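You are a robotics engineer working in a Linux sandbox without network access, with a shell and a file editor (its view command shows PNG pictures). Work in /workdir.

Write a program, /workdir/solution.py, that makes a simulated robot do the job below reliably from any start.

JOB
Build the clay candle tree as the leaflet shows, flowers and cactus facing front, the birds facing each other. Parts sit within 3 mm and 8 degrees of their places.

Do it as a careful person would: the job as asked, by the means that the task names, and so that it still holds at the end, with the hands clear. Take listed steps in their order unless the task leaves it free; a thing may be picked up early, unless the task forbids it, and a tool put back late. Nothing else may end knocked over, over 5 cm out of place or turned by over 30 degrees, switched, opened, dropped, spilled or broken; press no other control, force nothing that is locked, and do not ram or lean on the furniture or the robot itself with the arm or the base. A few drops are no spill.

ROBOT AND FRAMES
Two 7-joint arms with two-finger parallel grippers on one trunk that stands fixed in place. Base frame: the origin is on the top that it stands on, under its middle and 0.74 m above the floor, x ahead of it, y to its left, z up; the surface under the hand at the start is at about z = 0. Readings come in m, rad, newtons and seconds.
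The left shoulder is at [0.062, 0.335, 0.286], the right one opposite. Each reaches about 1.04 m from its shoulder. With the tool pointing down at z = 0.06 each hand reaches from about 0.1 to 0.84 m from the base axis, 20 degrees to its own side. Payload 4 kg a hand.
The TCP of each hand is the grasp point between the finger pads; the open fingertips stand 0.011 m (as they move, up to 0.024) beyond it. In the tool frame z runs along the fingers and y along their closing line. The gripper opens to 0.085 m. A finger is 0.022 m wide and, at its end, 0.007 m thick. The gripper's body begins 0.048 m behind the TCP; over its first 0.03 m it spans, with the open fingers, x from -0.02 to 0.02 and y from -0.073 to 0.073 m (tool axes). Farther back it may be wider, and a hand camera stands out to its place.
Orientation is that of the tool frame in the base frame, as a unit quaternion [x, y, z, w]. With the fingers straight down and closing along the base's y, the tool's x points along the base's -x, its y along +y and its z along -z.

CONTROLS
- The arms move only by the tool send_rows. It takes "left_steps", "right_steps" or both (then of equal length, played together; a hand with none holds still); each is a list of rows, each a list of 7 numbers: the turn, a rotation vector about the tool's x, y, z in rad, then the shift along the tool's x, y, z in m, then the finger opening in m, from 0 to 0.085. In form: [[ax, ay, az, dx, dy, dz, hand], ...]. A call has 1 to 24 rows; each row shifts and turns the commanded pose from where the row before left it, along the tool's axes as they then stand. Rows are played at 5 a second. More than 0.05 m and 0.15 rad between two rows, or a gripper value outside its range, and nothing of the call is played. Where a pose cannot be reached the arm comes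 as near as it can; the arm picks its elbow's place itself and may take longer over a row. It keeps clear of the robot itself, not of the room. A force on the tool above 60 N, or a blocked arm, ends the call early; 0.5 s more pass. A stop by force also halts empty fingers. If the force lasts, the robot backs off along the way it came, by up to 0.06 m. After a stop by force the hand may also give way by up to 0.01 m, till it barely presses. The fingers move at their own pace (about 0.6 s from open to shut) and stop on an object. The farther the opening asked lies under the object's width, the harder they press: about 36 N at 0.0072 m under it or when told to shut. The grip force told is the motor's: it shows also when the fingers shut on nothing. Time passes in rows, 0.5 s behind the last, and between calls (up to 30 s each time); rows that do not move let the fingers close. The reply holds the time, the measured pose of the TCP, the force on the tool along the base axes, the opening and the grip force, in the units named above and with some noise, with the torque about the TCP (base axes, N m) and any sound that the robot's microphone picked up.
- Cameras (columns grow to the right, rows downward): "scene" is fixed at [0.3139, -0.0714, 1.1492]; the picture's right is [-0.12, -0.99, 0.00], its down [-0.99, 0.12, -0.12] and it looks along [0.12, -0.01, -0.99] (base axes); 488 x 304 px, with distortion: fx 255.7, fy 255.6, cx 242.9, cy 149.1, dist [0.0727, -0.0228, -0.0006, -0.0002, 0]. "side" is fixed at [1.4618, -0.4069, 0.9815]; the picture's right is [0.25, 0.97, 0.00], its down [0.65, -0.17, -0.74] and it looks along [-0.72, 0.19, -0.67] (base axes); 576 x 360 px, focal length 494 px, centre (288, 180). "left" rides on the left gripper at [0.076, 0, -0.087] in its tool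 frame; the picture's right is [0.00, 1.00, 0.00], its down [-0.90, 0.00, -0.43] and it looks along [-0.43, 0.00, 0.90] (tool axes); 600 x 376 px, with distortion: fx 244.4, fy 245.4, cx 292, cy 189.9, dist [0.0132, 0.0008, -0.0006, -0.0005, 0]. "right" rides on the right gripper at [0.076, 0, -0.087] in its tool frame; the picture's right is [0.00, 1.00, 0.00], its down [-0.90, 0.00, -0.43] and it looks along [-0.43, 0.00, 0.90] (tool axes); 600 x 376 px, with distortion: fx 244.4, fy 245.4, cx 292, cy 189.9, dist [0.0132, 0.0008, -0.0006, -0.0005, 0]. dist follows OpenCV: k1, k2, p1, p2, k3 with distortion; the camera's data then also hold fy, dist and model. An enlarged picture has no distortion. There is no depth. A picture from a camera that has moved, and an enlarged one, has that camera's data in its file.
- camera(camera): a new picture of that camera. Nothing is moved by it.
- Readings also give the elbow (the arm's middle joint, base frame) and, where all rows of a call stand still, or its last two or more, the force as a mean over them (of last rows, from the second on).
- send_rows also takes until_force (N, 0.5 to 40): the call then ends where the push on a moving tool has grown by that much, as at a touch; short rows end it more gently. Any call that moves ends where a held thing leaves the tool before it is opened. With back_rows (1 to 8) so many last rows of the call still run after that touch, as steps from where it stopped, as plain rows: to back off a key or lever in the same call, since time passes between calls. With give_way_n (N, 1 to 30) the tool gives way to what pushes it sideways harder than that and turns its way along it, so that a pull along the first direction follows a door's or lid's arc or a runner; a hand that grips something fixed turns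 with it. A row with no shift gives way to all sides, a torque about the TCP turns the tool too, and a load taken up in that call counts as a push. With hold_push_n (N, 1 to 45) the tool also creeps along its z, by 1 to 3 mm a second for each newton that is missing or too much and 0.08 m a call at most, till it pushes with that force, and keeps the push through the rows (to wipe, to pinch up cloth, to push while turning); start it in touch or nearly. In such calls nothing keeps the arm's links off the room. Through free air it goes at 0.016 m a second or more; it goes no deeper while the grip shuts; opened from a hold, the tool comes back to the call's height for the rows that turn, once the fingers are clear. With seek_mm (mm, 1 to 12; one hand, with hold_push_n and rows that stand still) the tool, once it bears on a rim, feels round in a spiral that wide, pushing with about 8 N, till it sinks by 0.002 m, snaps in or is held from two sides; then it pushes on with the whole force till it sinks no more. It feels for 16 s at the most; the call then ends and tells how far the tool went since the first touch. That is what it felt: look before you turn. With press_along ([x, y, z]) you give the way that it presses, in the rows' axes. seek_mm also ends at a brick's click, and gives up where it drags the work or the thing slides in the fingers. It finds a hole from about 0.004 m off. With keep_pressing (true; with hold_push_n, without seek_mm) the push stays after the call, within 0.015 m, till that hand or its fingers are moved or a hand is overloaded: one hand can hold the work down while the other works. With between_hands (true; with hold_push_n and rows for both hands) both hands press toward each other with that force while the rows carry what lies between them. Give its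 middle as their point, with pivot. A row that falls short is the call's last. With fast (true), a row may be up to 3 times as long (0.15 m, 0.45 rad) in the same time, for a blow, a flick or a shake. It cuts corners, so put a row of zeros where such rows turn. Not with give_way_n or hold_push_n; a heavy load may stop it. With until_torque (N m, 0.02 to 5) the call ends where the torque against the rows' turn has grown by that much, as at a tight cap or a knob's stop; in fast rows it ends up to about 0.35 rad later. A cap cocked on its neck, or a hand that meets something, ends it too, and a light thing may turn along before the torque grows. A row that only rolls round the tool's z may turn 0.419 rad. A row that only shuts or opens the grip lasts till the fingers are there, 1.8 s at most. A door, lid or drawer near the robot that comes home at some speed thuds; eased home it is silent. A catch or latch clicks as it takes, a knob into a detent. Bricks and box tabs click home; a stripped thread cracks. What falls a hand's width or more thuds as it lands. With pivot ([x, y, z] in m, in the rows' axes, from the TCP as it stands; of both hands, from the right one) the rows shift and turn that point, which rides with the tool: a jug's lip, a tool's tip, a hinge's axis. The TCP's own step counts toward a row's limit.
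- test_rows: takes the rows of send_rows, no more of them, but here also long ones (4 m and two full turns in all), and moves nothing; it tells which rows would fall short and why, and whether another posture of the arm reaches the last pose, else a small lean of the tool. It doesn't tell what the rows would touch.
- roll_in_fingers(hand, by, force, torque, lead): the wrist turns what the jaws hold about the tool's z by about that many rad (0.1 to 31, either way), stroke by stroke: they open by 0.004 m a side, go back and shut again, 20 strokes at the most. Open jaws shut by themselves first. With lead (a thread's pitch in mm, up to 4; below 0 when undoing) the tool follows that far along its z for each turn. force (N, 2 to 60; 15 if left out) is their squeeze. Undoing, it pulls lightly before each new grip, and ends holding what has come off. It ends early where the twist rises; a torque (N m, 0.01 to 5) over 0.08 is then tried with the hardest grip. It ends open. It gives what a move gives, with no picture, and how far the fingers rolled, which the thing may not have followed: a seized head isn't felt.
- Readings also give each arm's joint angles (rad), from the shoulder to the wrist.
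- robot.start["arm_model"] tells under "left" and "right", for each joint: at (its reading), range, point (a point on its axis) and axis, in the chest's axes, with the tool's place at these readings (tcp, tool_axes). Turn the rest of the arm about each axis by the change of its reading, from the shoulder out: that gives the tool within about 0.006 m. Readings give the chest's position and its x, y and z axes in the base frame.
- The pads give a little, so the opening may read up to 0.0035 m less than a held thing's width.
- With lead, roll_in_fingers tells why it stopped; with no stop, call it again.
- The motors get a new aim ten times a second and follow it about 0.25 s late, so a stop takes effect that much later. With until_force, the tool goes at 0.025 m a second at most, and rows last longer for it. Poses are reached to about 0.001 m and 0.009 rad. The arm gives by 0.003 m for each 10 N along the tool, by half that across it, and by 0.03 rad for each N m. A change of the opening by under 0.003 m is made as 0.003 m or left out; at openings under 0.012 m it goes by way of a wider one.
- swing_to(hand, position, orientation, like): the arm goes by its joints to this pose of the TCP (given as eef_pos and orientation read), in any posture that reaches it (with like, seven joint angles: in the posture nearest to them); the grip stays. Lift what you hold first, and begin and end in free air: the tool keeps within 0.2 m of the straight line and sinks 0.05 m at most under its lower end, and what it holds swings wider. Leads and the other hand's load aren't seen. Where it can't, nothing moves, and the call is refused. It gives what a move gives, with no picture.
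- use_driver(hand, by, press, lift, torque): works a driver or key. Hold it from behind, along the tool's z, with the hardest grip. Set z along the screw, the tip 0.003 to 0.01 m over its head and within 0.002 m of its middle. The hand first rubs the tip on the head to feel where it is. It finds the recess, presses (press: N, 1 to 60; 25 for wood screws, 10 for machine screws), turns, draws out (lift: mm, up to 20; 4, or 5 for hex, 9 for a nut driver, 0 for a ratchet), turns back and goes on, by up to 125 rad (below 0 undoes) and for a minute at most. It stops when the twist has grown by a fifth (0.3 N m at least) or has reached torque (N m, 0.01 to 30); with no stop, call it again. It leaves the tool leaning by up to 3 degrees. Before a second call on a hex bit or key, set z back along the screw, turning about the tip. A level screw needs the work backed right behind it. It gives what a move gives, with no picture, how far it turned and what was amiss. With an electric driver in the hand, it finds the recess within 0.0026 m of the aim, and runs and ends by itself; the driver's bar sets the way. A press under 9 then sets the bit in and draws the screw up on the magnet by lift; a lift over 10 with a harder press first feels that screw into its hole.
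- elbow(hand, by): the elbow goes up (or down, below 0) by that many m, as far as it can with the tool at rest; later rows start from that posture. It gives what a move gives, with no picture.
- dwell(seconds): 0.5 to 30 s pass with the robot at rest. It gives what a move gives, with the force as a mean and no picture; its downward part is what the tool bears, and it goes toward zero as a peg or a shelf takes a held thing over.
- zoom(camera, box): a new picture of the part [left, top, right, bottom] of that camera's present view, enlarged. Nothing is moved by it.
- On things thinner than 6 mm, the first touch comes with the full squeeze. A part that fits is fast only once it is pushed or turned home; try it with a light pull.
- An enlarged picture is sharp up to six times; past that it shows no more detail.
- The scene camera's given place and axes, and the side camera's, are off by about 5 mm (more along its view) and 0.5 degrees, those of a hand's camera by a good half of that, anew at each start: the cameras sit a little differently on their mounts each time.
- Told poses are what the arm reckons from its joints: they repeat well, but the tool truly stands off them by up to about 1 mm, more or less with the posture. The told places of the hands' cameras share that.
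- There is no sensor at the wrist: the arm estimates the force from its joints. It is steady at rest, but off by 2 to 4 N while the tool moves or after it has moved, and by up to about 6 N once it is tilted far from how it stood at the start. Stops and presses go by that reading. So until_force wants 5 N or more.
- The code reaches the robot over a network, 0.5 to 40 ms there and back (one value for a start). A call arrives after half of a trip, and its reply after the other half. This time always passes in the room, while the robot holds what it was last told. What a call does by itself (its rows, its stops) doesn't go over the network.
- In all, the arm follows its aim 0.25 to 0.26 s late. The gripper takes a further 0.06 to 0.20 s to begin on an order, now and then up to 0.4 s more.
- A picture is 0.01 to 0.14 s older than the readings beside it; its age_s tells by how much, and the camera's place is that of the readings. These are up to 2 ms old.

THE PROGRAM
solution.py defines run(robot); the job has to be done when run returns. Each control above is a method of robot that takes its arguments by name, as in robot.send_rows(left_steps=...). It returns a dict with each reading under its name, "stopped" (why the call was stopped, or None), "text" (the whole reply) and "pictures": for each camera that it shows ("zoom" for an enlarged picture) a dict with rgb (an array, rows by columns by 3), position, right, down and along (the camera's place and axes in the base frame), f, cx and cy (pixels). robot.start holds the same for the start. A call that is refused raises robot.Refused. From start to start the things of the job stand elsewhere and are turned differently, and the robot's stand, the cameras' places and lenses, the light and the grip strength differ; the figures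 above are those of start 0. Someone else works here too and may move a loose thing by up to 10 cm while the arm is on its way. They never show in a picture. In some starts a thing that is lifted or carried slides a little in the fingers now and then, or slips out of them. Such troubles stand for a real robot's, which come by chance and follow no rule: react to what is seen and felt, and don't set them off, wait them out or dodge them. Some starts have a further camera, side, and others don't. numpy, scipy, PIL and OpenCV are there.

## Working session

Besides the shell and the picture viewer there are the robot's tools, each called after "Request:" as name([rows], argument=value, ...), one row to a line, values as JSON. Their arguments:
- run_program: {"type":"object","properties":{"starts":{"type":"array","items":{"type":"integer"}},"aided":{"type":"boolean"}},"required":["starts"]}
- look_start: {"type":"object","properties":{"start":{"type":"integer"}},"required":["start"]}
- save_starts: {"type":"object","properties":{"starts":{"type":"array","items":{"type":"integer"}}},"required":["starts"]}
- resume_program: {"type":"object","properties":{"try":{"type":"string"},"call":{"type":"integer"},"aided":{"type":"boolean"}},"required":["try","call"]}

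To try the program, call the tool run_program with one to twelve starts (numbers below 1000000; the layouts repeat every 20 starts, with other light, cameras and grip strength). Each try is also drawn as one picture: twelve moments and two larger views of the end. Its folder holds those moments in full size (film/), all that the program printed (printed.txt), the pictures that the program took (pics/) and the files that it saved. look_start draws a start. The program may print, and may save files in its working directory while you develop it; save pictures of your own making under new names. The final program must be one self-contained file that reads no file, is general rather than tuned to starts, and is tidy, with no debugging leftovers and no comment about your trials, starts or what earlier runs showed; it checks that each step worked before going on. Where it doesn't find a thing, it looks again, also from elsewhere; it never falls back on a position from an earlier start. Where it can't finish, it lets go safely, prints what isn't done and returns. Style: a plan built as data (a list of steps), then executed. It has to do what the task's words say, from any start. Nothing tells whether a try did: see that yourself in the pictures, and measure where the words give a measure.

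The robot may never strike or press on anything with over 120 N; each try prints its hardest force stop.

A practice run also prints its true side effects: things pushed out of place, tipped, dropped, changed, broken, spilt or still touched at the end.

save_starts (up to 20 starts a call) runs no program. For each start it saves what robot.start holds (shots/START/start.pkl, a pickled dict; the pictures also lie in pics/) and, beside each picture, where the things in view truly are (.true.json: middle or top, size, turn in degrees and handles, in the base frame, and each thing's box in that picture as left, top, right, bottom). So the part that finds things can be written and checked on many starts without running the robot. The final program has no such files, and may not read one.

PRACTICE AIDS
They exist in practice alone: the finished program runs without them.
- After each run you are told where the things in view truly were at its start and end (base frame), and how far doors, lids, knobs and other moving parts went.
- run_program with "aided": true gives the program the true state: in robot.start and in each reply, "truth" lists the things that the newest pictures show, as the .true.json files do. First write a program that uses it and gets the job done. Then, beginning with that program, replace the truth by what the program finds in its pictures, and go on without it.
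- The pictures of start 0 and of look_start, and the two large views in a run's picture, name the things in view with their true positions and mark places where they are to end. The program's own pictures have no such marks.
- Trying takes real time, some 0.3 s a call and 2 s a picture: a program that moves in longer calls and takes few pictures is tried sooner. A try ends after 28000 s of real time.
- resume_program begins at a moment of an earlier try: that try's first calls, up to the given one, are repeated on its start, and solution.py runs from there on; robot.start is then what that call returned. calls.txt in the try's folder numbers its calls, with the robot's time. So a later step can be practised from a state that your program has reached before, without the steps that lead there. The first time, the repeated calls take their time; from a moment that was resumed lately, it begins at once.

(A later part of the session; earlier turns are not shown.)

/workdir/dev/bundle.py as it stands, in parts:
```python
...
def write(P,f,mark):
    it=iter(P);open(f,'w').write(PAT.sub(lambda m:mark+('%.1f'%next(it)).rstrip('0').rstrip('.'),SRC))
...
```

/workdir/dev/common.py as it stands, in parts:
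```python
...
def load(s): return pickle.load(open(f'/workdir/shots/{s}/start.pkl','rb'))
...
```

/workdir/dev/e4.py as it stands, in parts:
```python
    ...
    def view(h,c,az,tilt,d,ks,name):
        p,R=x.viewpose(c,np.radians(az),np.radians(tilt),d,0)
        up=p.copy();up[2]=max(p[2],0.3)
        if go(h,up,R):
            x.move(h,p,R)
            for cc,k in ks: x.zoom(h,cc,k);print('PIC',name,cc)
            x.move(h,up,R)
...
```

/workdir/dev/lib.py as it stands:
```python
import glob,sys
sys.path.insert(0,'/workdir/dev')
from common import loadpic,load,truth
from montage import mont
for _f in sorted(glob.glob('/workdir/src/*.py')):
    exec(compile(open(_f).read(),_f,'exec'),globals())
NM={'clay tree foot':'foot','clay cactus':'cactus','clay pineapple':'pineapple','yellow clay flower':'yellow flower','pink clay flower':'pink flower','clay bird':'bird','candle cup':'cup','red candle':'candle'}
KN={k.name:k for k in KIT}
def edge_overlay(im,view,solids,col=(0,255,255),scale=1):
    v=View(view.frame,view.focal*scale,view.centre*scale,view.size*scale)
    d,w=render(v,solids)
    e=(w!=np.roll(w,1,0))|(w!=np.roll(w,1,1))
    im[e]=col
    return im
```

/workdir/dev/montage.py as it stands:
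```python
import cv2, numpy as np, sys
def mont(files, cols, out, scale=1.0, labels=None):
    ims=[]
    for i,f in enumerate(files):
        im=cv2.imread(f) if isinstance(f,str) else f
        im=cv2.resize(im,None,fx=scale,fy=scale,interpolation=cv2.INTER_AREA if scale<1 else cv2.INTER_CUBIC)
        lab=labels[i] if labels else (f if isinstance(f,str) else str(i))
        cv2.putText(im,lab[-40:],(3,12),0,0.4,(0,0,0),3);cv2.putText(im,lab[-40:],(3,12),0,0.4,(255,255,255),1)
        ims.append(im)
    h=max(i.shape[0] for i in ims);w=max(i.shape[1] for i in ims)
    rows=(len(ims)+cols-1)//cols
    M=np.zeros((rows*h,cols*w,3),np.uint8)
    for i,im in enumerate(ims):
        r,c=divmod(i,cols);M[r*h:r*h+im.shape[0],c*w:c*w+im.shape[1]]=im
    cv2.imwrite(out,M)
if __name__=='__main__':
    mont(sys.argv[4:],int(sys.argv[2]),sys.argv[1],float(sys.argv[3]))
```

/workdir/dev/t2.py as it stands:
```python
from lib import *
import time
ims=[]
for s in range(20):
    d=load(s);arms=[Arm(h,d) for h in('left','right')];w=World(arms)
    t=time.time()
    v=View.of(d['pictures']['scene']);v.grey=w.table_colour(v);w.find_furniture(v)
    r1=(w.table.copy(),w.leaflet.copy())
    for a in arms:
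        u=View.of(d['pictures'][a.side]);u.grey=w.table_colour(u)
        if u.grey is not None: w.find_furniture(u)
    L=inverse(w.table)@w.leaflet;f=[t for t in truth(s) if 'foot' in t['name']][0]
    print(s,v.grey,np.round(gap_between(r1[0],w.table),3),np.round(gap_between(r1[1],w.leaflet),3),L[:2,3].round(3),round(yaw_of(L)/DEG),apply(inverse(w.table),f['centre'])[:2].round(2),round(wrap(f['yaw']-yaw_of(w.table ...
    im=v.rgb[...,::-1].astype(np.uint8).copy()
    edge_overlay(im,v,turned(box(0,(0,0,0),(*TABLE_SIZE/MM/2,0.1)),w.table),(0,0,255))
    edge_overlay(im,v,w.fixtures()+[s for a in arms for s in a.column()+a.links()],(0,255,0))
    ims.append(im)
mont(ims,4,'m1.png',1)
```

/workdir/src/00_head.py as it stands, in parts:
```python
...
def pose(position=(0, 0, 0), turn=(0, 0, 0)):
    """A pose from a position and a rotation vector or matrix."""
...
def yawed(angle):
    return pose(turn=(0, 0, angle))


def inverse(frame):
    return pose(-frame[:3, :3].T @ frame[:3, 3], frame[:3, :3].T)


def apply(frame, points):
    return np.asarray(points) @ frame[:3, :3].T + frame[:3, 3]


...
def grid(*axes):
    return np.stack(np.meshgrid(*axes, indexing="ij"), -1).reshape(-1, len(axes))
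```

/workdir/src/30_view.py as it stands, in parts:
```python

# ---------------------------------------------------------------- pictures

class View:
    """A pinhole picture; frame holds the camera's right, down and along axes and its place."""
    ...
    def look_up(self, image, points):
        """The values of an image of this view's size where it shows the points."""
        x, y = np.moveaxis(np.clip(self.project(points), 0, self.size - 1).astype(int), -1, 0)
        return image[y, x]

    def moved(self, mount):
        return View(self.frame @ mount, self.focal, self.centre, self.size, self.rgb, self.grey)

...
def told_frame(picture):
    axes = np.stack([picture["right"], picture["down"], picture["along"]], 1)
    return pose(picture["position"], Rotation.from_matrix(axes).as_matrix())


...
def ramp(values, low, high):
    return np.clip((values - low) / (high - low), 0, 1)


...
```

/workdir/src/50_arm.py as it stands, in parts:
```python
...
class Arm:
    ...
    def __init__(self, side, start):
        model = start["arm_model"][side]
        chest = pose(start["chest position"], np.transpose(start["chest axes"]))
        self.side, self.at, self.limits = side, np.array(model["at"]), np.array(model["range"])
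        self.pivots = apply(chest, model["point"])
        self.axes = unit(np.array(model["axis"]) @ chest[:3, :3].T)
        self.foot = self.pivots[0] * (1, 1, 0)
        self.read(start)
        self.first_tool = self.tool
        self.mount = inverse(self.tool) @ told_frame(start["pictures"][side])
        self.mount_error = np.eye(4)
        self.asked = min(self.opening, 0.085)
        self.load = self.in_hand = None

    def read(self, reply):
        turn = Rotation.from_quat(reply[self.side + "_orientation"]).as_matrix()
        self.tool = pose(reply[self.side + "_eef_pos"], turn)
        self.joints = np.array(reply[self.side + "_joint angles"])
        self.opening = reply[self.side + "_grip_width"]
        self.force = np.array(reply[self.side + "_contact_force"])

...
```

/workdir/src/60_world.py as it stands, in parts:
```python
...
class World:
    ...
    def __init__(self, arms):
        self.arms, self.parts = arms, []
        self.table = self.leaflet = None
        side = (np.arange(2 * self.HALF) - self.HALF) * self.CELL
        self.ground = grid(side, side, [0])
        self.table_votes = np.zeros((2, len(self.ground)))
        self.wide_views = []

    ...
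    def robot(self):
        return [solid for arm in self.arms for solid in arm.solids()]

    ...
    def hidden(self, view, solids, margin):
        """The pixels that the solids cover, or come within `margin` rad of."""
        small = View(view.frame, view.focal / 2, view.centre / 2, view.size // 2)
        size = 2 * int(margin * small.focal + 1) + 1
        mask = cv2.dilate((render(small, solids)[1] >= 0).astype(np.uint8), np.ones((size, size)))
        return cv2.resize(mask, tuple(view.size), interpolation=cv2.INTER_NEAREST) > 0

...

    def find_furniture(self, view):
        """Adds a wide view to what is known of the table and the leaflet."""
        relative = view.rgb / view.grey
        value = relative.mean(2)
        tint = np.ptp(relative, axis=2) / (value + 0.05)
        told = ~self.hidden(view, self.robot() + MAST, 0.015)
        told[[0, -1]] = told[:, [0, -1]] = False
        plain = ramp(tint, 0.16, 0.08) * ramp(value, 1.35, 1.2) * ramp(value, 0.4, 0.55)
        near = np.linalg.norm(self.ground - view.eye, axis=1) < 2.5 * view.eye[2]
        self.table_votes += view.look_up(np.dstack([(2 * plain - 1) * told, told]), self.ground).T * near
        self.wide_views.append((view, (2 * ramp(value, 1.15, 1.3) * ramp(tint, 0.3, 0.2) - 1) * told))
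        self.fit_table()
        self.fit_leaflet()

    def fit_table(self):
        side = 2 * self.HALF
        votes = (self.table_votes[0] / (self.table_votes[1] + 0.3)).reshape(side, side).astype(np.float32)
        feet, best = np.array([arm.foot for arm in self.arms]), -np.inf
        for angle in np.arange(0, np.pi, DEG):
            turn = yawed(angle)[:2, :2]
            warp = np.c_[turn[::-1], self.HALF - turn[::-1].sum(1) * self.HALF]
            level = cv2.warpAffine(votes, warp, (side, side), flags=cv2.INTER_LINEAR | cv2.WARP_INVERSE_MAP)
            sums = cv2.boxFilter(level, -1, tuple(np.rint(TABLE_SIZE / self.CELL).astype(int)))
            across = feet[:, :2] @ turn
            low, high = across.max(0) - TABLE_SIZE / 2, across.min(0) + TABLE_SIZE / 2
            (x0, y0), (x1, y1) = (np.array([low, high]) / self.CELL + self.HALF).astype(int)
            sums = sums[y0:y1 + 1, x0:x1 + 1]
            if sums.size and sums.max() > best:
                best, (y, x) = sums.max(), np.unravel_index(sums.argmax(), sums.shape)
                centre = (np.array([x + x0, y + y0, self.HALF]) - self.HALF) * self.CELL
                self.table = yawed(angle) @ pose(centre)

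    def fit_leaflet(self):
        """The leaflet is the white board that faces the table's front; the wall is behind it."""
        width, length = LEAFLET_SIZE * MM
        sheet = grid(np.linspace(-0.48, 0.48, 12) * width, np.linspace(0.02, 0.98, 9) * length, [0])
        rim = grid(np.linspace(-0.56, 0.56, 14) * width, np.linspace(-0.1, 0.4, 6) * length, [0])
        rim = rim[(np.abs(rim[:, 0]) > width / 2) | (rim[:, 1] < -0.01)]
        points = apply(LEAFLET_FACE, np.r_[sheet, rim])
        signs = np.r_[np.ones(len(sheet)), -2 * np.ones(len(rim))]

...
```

View /workdir/dev/m1.png

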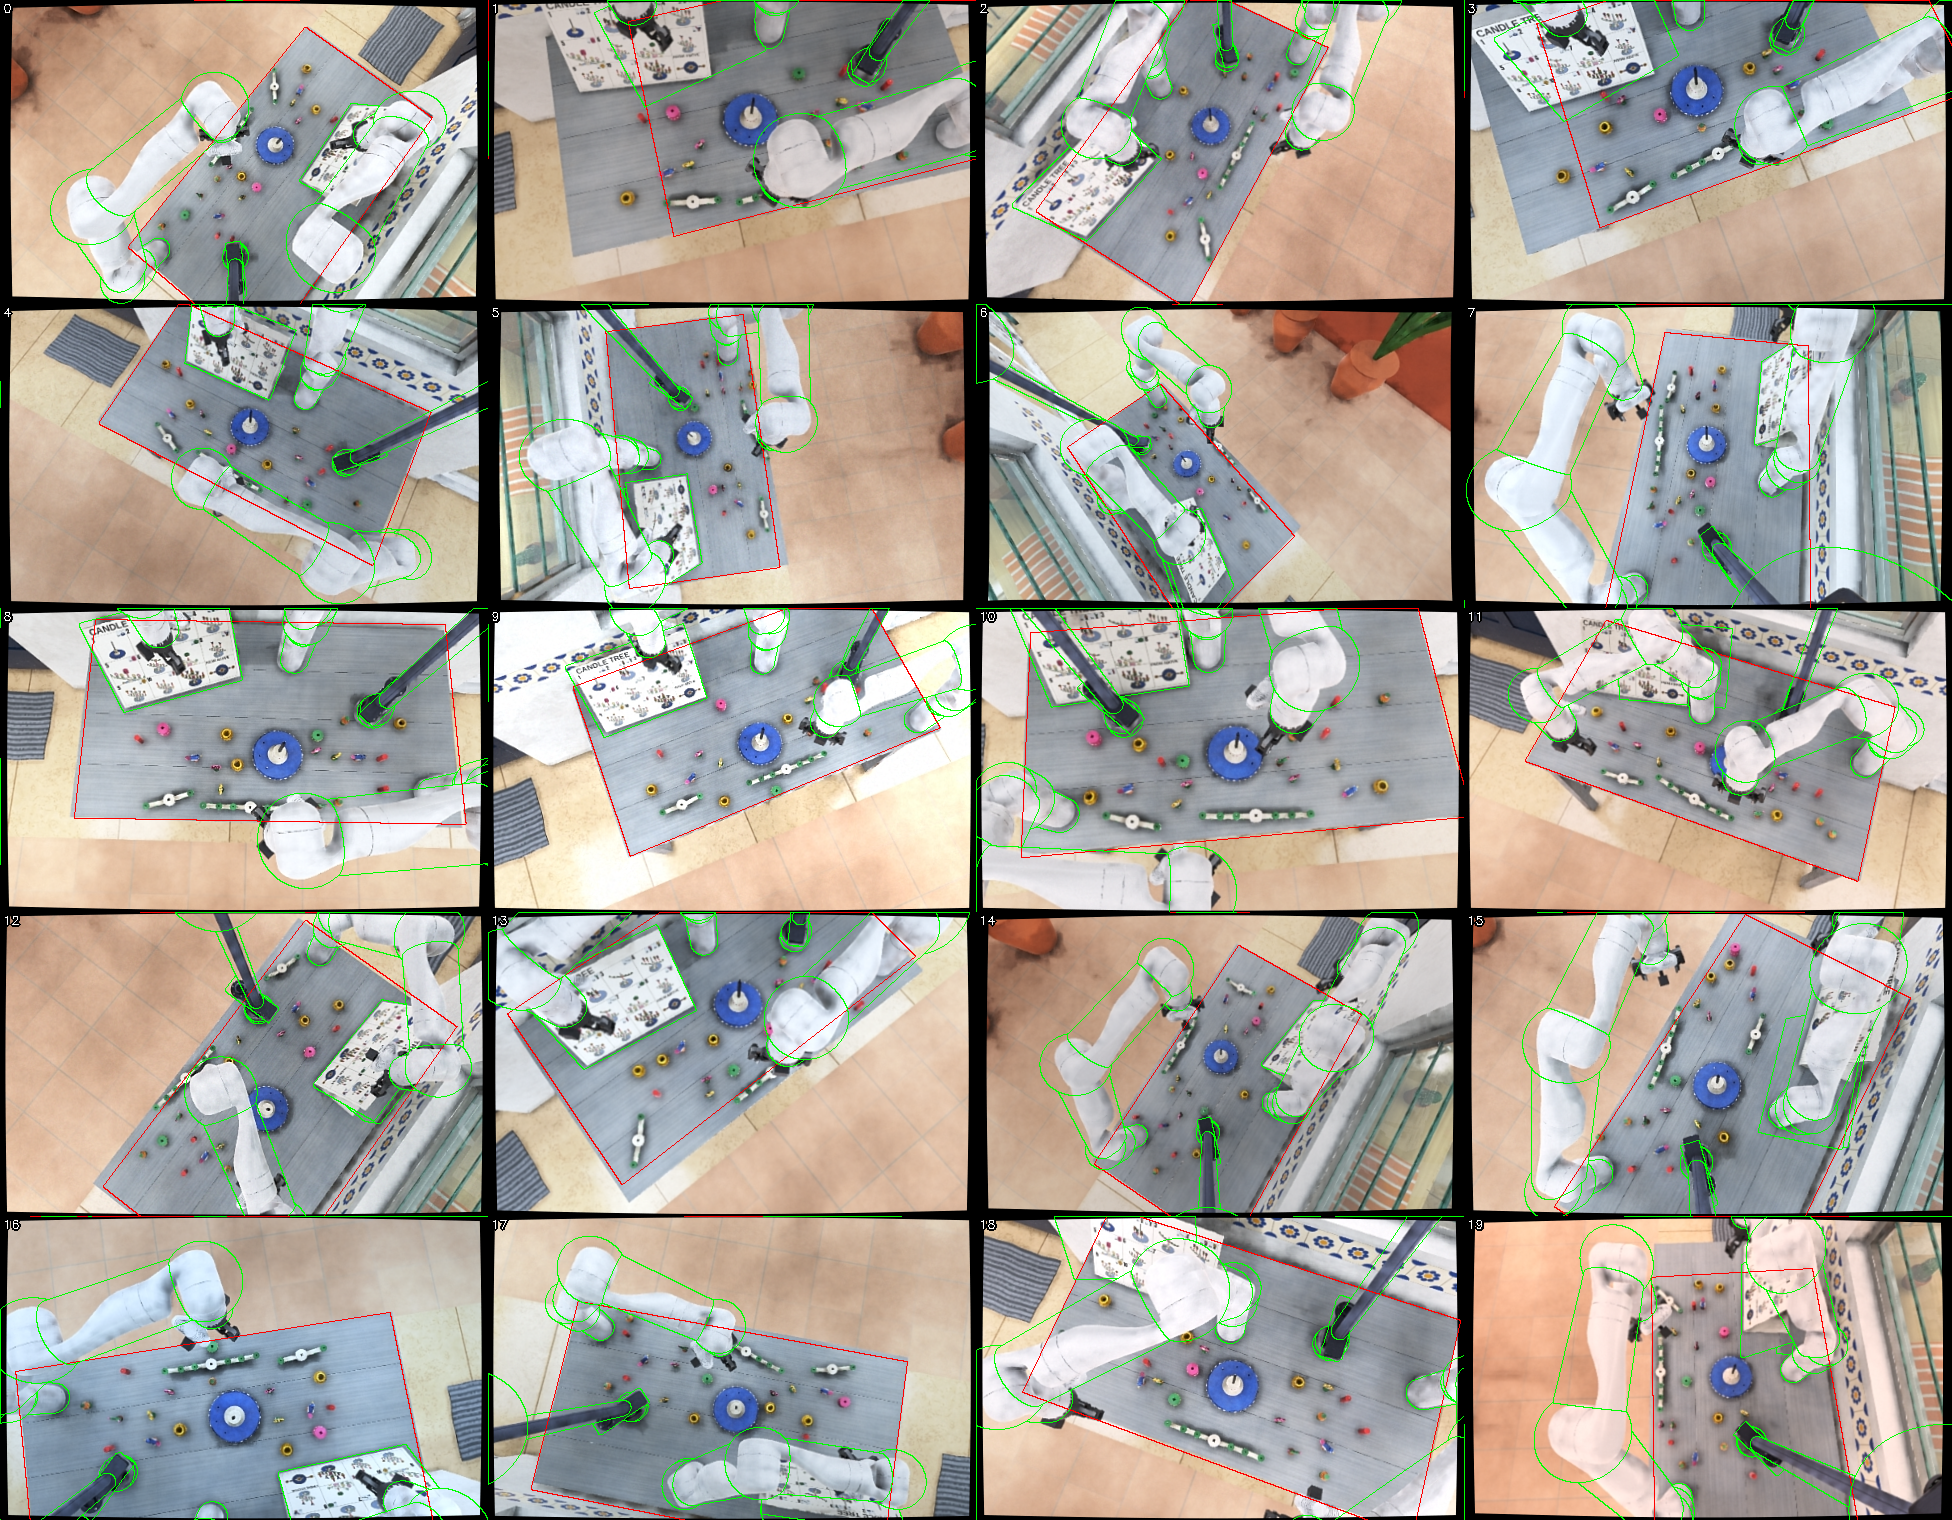

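```bash
cd /workdir && python - <<'E'
s=open('src/60_world.py').read()
old=s[s.index('    def find_furniture'):]
new='''    def find_furniture(self, view):
        """Adds a wide view to what is known of the table and the leaflet."""
        relative = view.rgb / view.grey
        value = relative.mean(2)
        tint = np.ptp(relative, axis=2) / (value + 0.05)
        told = ~self.hidden(view, self.robot() + MAST, 0.015) & ~view.blank()
        top = ramp(tint, 0.16, 0.08) * ramp(value, 1.35, 1.2) * ramp(value, 0.4, 0.55)
        floor = ramp(relative[..., 0] / (relative[..., 2] + 0.01), 1.17, 1.27) * (value > 0.6)
        white = ramp(value, 1.15, 1.3) * ramp(tint, 0.3, 0.2)
        near = np.linalg.norm(self.ground - view.eye, axis=1) < 2.5 * view.eye[2]
        self.votes += view.look_up(np.dstack([top * told, floor * told, told]), self.ground) * near[:, None]
        self.whites.append((view, (2 * white - 1) * told))
        self.fit_table()
        self.fit_leaflet()

    def fit_table(self):
        """The table is the grey oblong under both arms, with floor to be seen before it."""
        side = 2 * self.HALF
        seen = (self.votes[:, :2] / (self.votes[:, 2:] + 0.3)).astype(np.float32)
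        feet, best = np.array([arm.foot for arm in self.arms]), -np.inf
        size = np.rint(TABLE_SIZE / self.CELL).astype(int)
        for angle in np.arange(0, np.pi, DEG / 2):
            turn = yawed(angle)[:2, :2]
            warp = np.c_[turn[::-1], self.HALF - turn[::-1].sum(1) * self.HALF]
            top, floor = cv2.split(cv2.warpAffine(seen.reshape(side, side, 2), warp, (side, side),
                                                  flags=cv2.INTER_LINEAR | cv2.WARP_INVERSE_MAP))
            sums = (cv2.boxFilter(top - 4 * floor, -1, size, normalize=False)
                    + 2 * cv2.boxFilter(floor, -1, size + 12, normalize=False))
            across = feet[:, :2] @ turn
            low, high = across.max(0) - TABLE_SIZE / 2, across.min(0) + TABLE_SIZE / 2
            (x0, y0), (x1, y1) = (np.array([low, high]) / self.CELL + self.HALF).astype(int)
            sums = sums[y0:y1 + 1, x0:x1 + 1]
            if sums.size and sums.max() > best:
                best, (y, x) = sums.max(), np.unravel_index(sums.argmax(), sums.shape)
                centre = (np.array([x + x0, y + y0, self.HALF]) - self.HALF) * self.CELL
                self.table = yawed(angle) @ pose(centre)
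        x, y, _ = apply(inverse(self.table), self.ground).T
        beside = (np.abs(x) < TABLE_SIZE[0] / 2) & (np.abs(np.abs(y) - TABLE_SIZE[1] / 2 - 0.08) < 0.08)
        if seen[beside, 1] @ np.sign(y[beside]) > 0:
            self.table = self.table @ yawed(np.pi)

    def fit_leaflet(self):
        """The leaflet is the white board before the wall that faces the table's front."""
        width, length = LEAFLET_SIZE * MM
        sheet = grid(np.linspace(-0.48, 0.48, 12) * width, np.linspace(0.02, 0.98, 9) * length, [0])
        rim = grid(np.linspace(-0.56, 0.56, 14) * width, np.linspace(-0.1, 0.4, 6) * length, [0])
        rim = rim[(np.abs(rim[:, 0]) > width / 2) | (rim[:, 1] < -0.01)]
        x, y, z = apply(LEAFLET_FACE, np.r_[sheet, rim]).T
        signs = np.r_[np.ones(len(sheet)), -2 * np.ones(len(rim))]

        def best_of(places):
            cos, sin = np.cos(places[:, 2:]), np.sin(places[:, 2:])
            spots = apply(self.table, np.stack(np.broadcast_arrays(
                places[:, :1] + cos * x - sin * y, places[:, 1:2] + sin * x + cos * y, z), -1))
            return places[sum(view.look_up(white, spots) @ signs for view, white in self.whites).argmax()]

        place = best_of(grid(np.arange(-25, 26) * 0.02, np.arange(12) * 0.02, np.arange(-3, 4) * 8 * DEG))
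        place = best_of(place + grid(*[np.arange(-5, 6)] * 3) * (0.004, 0.004, 1.5 * DEG))
        self.leaflet = self.table @ pose((*place[:2], 0), UP * place[2])
'''
s=s.replace(old,new).replace('''self.table_votes = np.zeros((2, len(self.ground)))
        self.wide_views = []''','''self.votes, self.whites = np.zeros((len(self.ground), 3)), []''')
open('src/60_world.py','w').write(s)
s=open('src/30_view.py').read()
s=s.replace('''    def moved(self''','''    def blank(self):
        """The picture's border, and what is left empty once its distortion is taken out."""
        empty = np.pad(~self.rgb.any(2), 1, constant_values=True).astype(np.uint8)
        return cv2.dilate(empty, np.ones((5, 5)))[1:-1, 1:-1] > 0

    def moved(self''')
open('src/30_view.py','w').write(s)
E
cd dev && python t2.py
```

```text
0 [141. 147. 153.] [0.011 0.   ] [0.009 0.017] [-0.24   0.048] 2 [-0.1  -0.13] -146 1.5
1 [113. 114. 116.] [0. 0.] [0.009 0.052] [-0.356  0.12 ] -5 [-0.06 -0.07] -17 1.5
2 [130. 134. 142.] [0.002 0.017] [0.047 0.035] [-0.472  0.104] -10 [ 0.02 -0.07] 142 1.5
3 [121. 132. 145.] [0. 0.] [0.016 0.035] [-0.32   0.056] -7 [ 0.02 -0.06] -2 1.4
4 [118. 127. 137.] [0. 0.] [0. 0.] [-0.26   0.084] -3 [-0.04 -0.07] 1 1.4
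5 [124. 133. 148.] [0.006 0.009] [0.013 0.   ] [-0.376  0.068] 0 [ 0.01 -0.01] 38 1.4
6 [124. 134. 145.] [0. 0.] [0.008 0.087] [-0.312  0.04 ] -16 [ 0.07 -0.12] -96 1.4
7 [141. 153. 165.] [0.008 0.   ] [0.012 0.026] [-0.312  0.152] -3 [-0.04 -0.06] -177 1.4
8 [143. 149. 156.] [0.002 0.017] [0.009 0.026] [-0.288  0.092] 19 [ 0.05 -0.14] -84 1.3
9 [168. 178. 189.] [0.009 0.009] [0.011 0.017] [-0.372  0.12 ] 2 [-0.04 -0.14] -84 1.4
10 [144. 147. 152.] [0.008 0.   ] [0.084 0.585] [-0.38  0.08] -16 [-0.01 -0.12] 94 1.4
11 [136. 137. 142.] [0. 0.] [0. 0.] [-0.452  0.024] 10 [ 0.09 -0.11] 90 1.3
12 [127. 135. 142.] [0. 0.] [0. 0.] [-0.356  0.1  ] -3 [ 0.04 -0.  ] -114 1.4
13 [127. 138. 150.] [0.002 0.017] [0.013 0.009] [-0.316  0.068] -10 [ 0.03 -0.05] 180 1.4
14 [118. 122. 128.] [0. 0.] [0.093 0.532] [-0.38   0.116] -8 [-0.09 -0.12] 174 1.5
15 [134. 142. 152.] [0.016 0.   ] [0.02  0.105] [-0.116  0.08 ] 10 [ 0.05 -0.09] -100 1.4
16 [123. 144. 164.] [0.005 0.009] [0.021 0.017] [-0.392  0.1  ] 3 [-0.06 -0.1 ] 97 1.4
17 [121. 133. 143.] [0.018 0.017] [0.296 0.244] [-0.38   0.072] 4 [-0.04 -0.04] 0 1.4
18 [150. 155. 163.] [0.008 0.035] [0.065 0.41 ] [-0.476  0.172] 26 [-0.01 -0.12] -173 1.4
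19 [150. 140. 140.] [0.004 0.017] [0.064 0.009] [-0.4   0.04] -4 [ 0.   -0.04] 95 1.4
```

View /workdir/dev/m1.png

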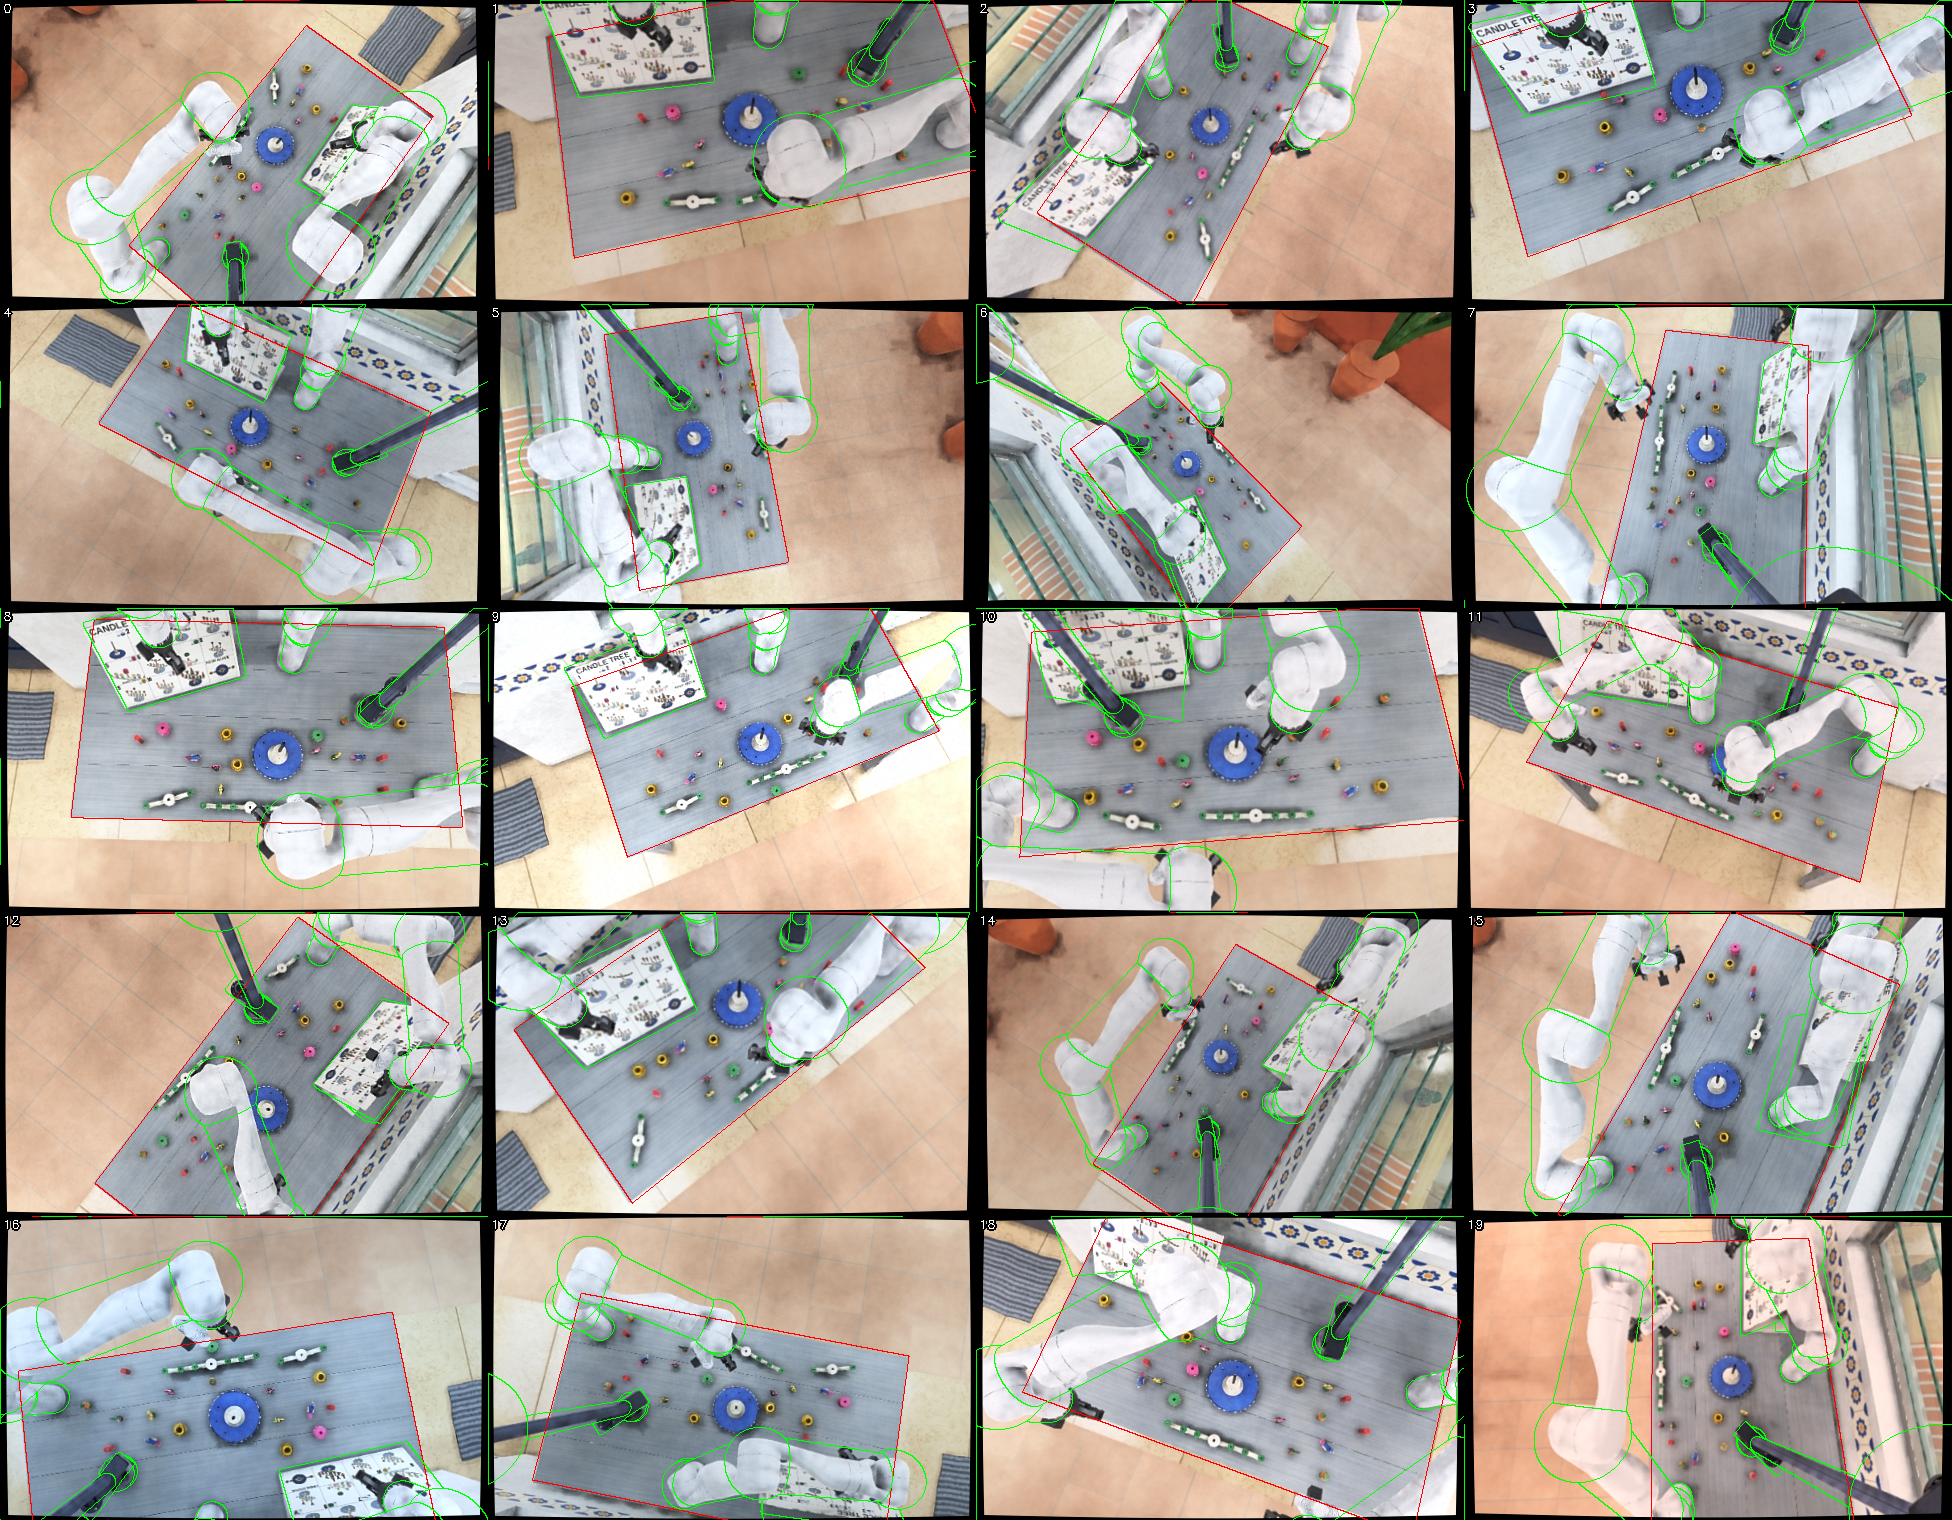

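```bash
cd /workdir/dev && cat > t1.py <<'E'
from lib import *
ims=[]
for s,c in ((11,'scene'),(11,'left'),(11,'right'),(18,'scene')):
    d=load(s);v=View.of(d['pictures'][c])
    im=cv2.resize(v.rgb[...,::-1].astype(np.uint8),None,fx=1.5,fy=1.5,interpolation=cv2.INTER_CUBIC)
    v2=View(v.frame,v.focal*1.5,v.centre*1.5,(v.size*1.5).astype(int))
    edge_overlay(im,v2,MAST,(0,255,0));ims.append(im)
    print(v.eye,d['pictures'].keys(),d['chest position'],d['arm_model']['left']['point'][0])
mont(ims,2,'m1.png',1)
for s in range(20): d=load(s);print(s,d['arm_model']['left']['point'][0],d['arm_model']['right']['point'][0],d['chest position'],d['pictures']['scene']['position'])
E
python t1.py
```

```text
[ 0.8019 -0.036   1.4526] dict_keys(['scene', 'right', 'left', 'side']) [0.0001, 0.0, 0.2857] [0.06, 0.33, -0.1283]
[ 0.3756 -0.0755  0.4399] dict_keys(['scene', 'right', 'left', 'side']) [0.0001, 0.0, 0.2857] [0.06, 0.33, -0.1283]
[ 0.38   -0.5974  0.3738] dict_keys(['scene', 'right', 'left', 'side']) [0.0001, 0.0, 0.2857] [0.06, 0.33, -0.1283]
[ 0.437  -0.2339  1.1709] dict_keys(['scene', 'right', 'left', 'side']) [-0.0, -0.0001, 0.2857] [0.06, 0.33, -0.1283]
0 [0.06, 0.33, -0.1283] [0.06, -0.33, -0.1283] [-0.0001, -0.0001, 0.2857] [ 0.3139 -0.0714  1.1492]
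1 [0.06, 0.33, -0.1283] [0.06, -0.33, -0.1283] [-0.0001, 0.0001, 0.2857] [ 0.6807 -0.0755  1.1433]
2 [0.06, 0.33, -0.1283] [0.06, -0.33, -0.1283] [-0.0, -0.0, 0.2858] [ 0.7205 -0.2342  1.1994]
3 [0.06, 0.33, -0.1283] [0.06, -0.33, -0.1283] [-0.0002, 0.0001, 0.2856] [0.6359 0.0026 1.163 ]
4 [0.06, 0.33, -0.1283] [0.06, -0.33, -0.1283] [0.0001, -0.0, 0.2856] [0.4869 0.1099 1.1901]
5 [0.06, 0.33, -0.1283] [0.06, -0.33, -0.1283] [-0.0, 0.0, 0.2858] [ 0.4288 -0.1578  1.1784]
6 [0.06, 0.33, -0.1283] [0.06, -0.33, -0.1283] [-0.0, -0.0, 0.2857] [ 0.5052 -0.3492  1.1452]
7 [0.06, 0.33, -0.1283] [0.06, -0.33, -0.1283] [-0.0, 0.0002, 0.2859] [0.0172 0.0306 1.0888]
8 [0.06, 0.33, -0.1283] [0.06, -0.33, -0.1283] [0.0, 0.0002, 0.2859] [ 0.5872 -0.0365  1.1394]
9 [0.06, 0.33, -0.1283] [0.06, -0.33, -0.1283] [0.0001, 0.0002, 0.2857] [ 0.8562 -0.1377  1.5315]
10 [0.06, 0.33, -0.1283] [0.06, -0.33, -0.1283] [-0.0001, -0.0001, 0.2858] [ 0.5158 -0.1643  1.1809]
11 [0.06, 0.33, -0.1283] [0.06, -0.33, -0.1283] [0.0001, 0.0, 0.2857] [ 0.8019 -0.036   1.4526]
12 [0.06, 0.33, -0.1283] [0.06, -0.33, -0.1283] [-0.0001, 0.0001, 0.2858] [ 0.1668 -0.3234  1.5436]
13 [0.06, 0.33, -0.1283] [0.06, -0.33, -0.1283] [0.0002, -0.0001, 0.2857] [ 0.7332 -0.1446  1.1132]
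14 [0.06, 0.33, -0.1283] [0.06, -0.33, -0.1283] [-0.0, 0.0001, 0.2858] [ 0.1279 -0.0845  1.2307]
15 [0.06, 0.33, -0.1283] [0.06, -0.33, -0.1283] [0.0001, -0.0001, 0.2858] [ 0.0548 -0.0551  1.1677]
16 [0.06, 0.33, -0.1283] [0.06, -0.33, -0.1283] [0.0003, -0.0001, 0.2857] [ 0.421  -0.1934  1.2277]
17 [0.06, 0.33, -0.1283] [0.06, -0.33, -0.1283] [0.0002, 0.0, 0.2858] [ 0.2625 -0.2672  1.5407]
18 [0.06, 0.33, -0.1283] [0.06, -0.33, -0.1283] [-0.0, -0.0001, 0.2857] [ 0.437  -0.2339  1.1709]
19 [0.06, 0.33, -0.1283] [0.06, -0.33, -0.1283] [0.0001, 0.0, 0.2857] [0.1149 0.1193 1.1388]
```

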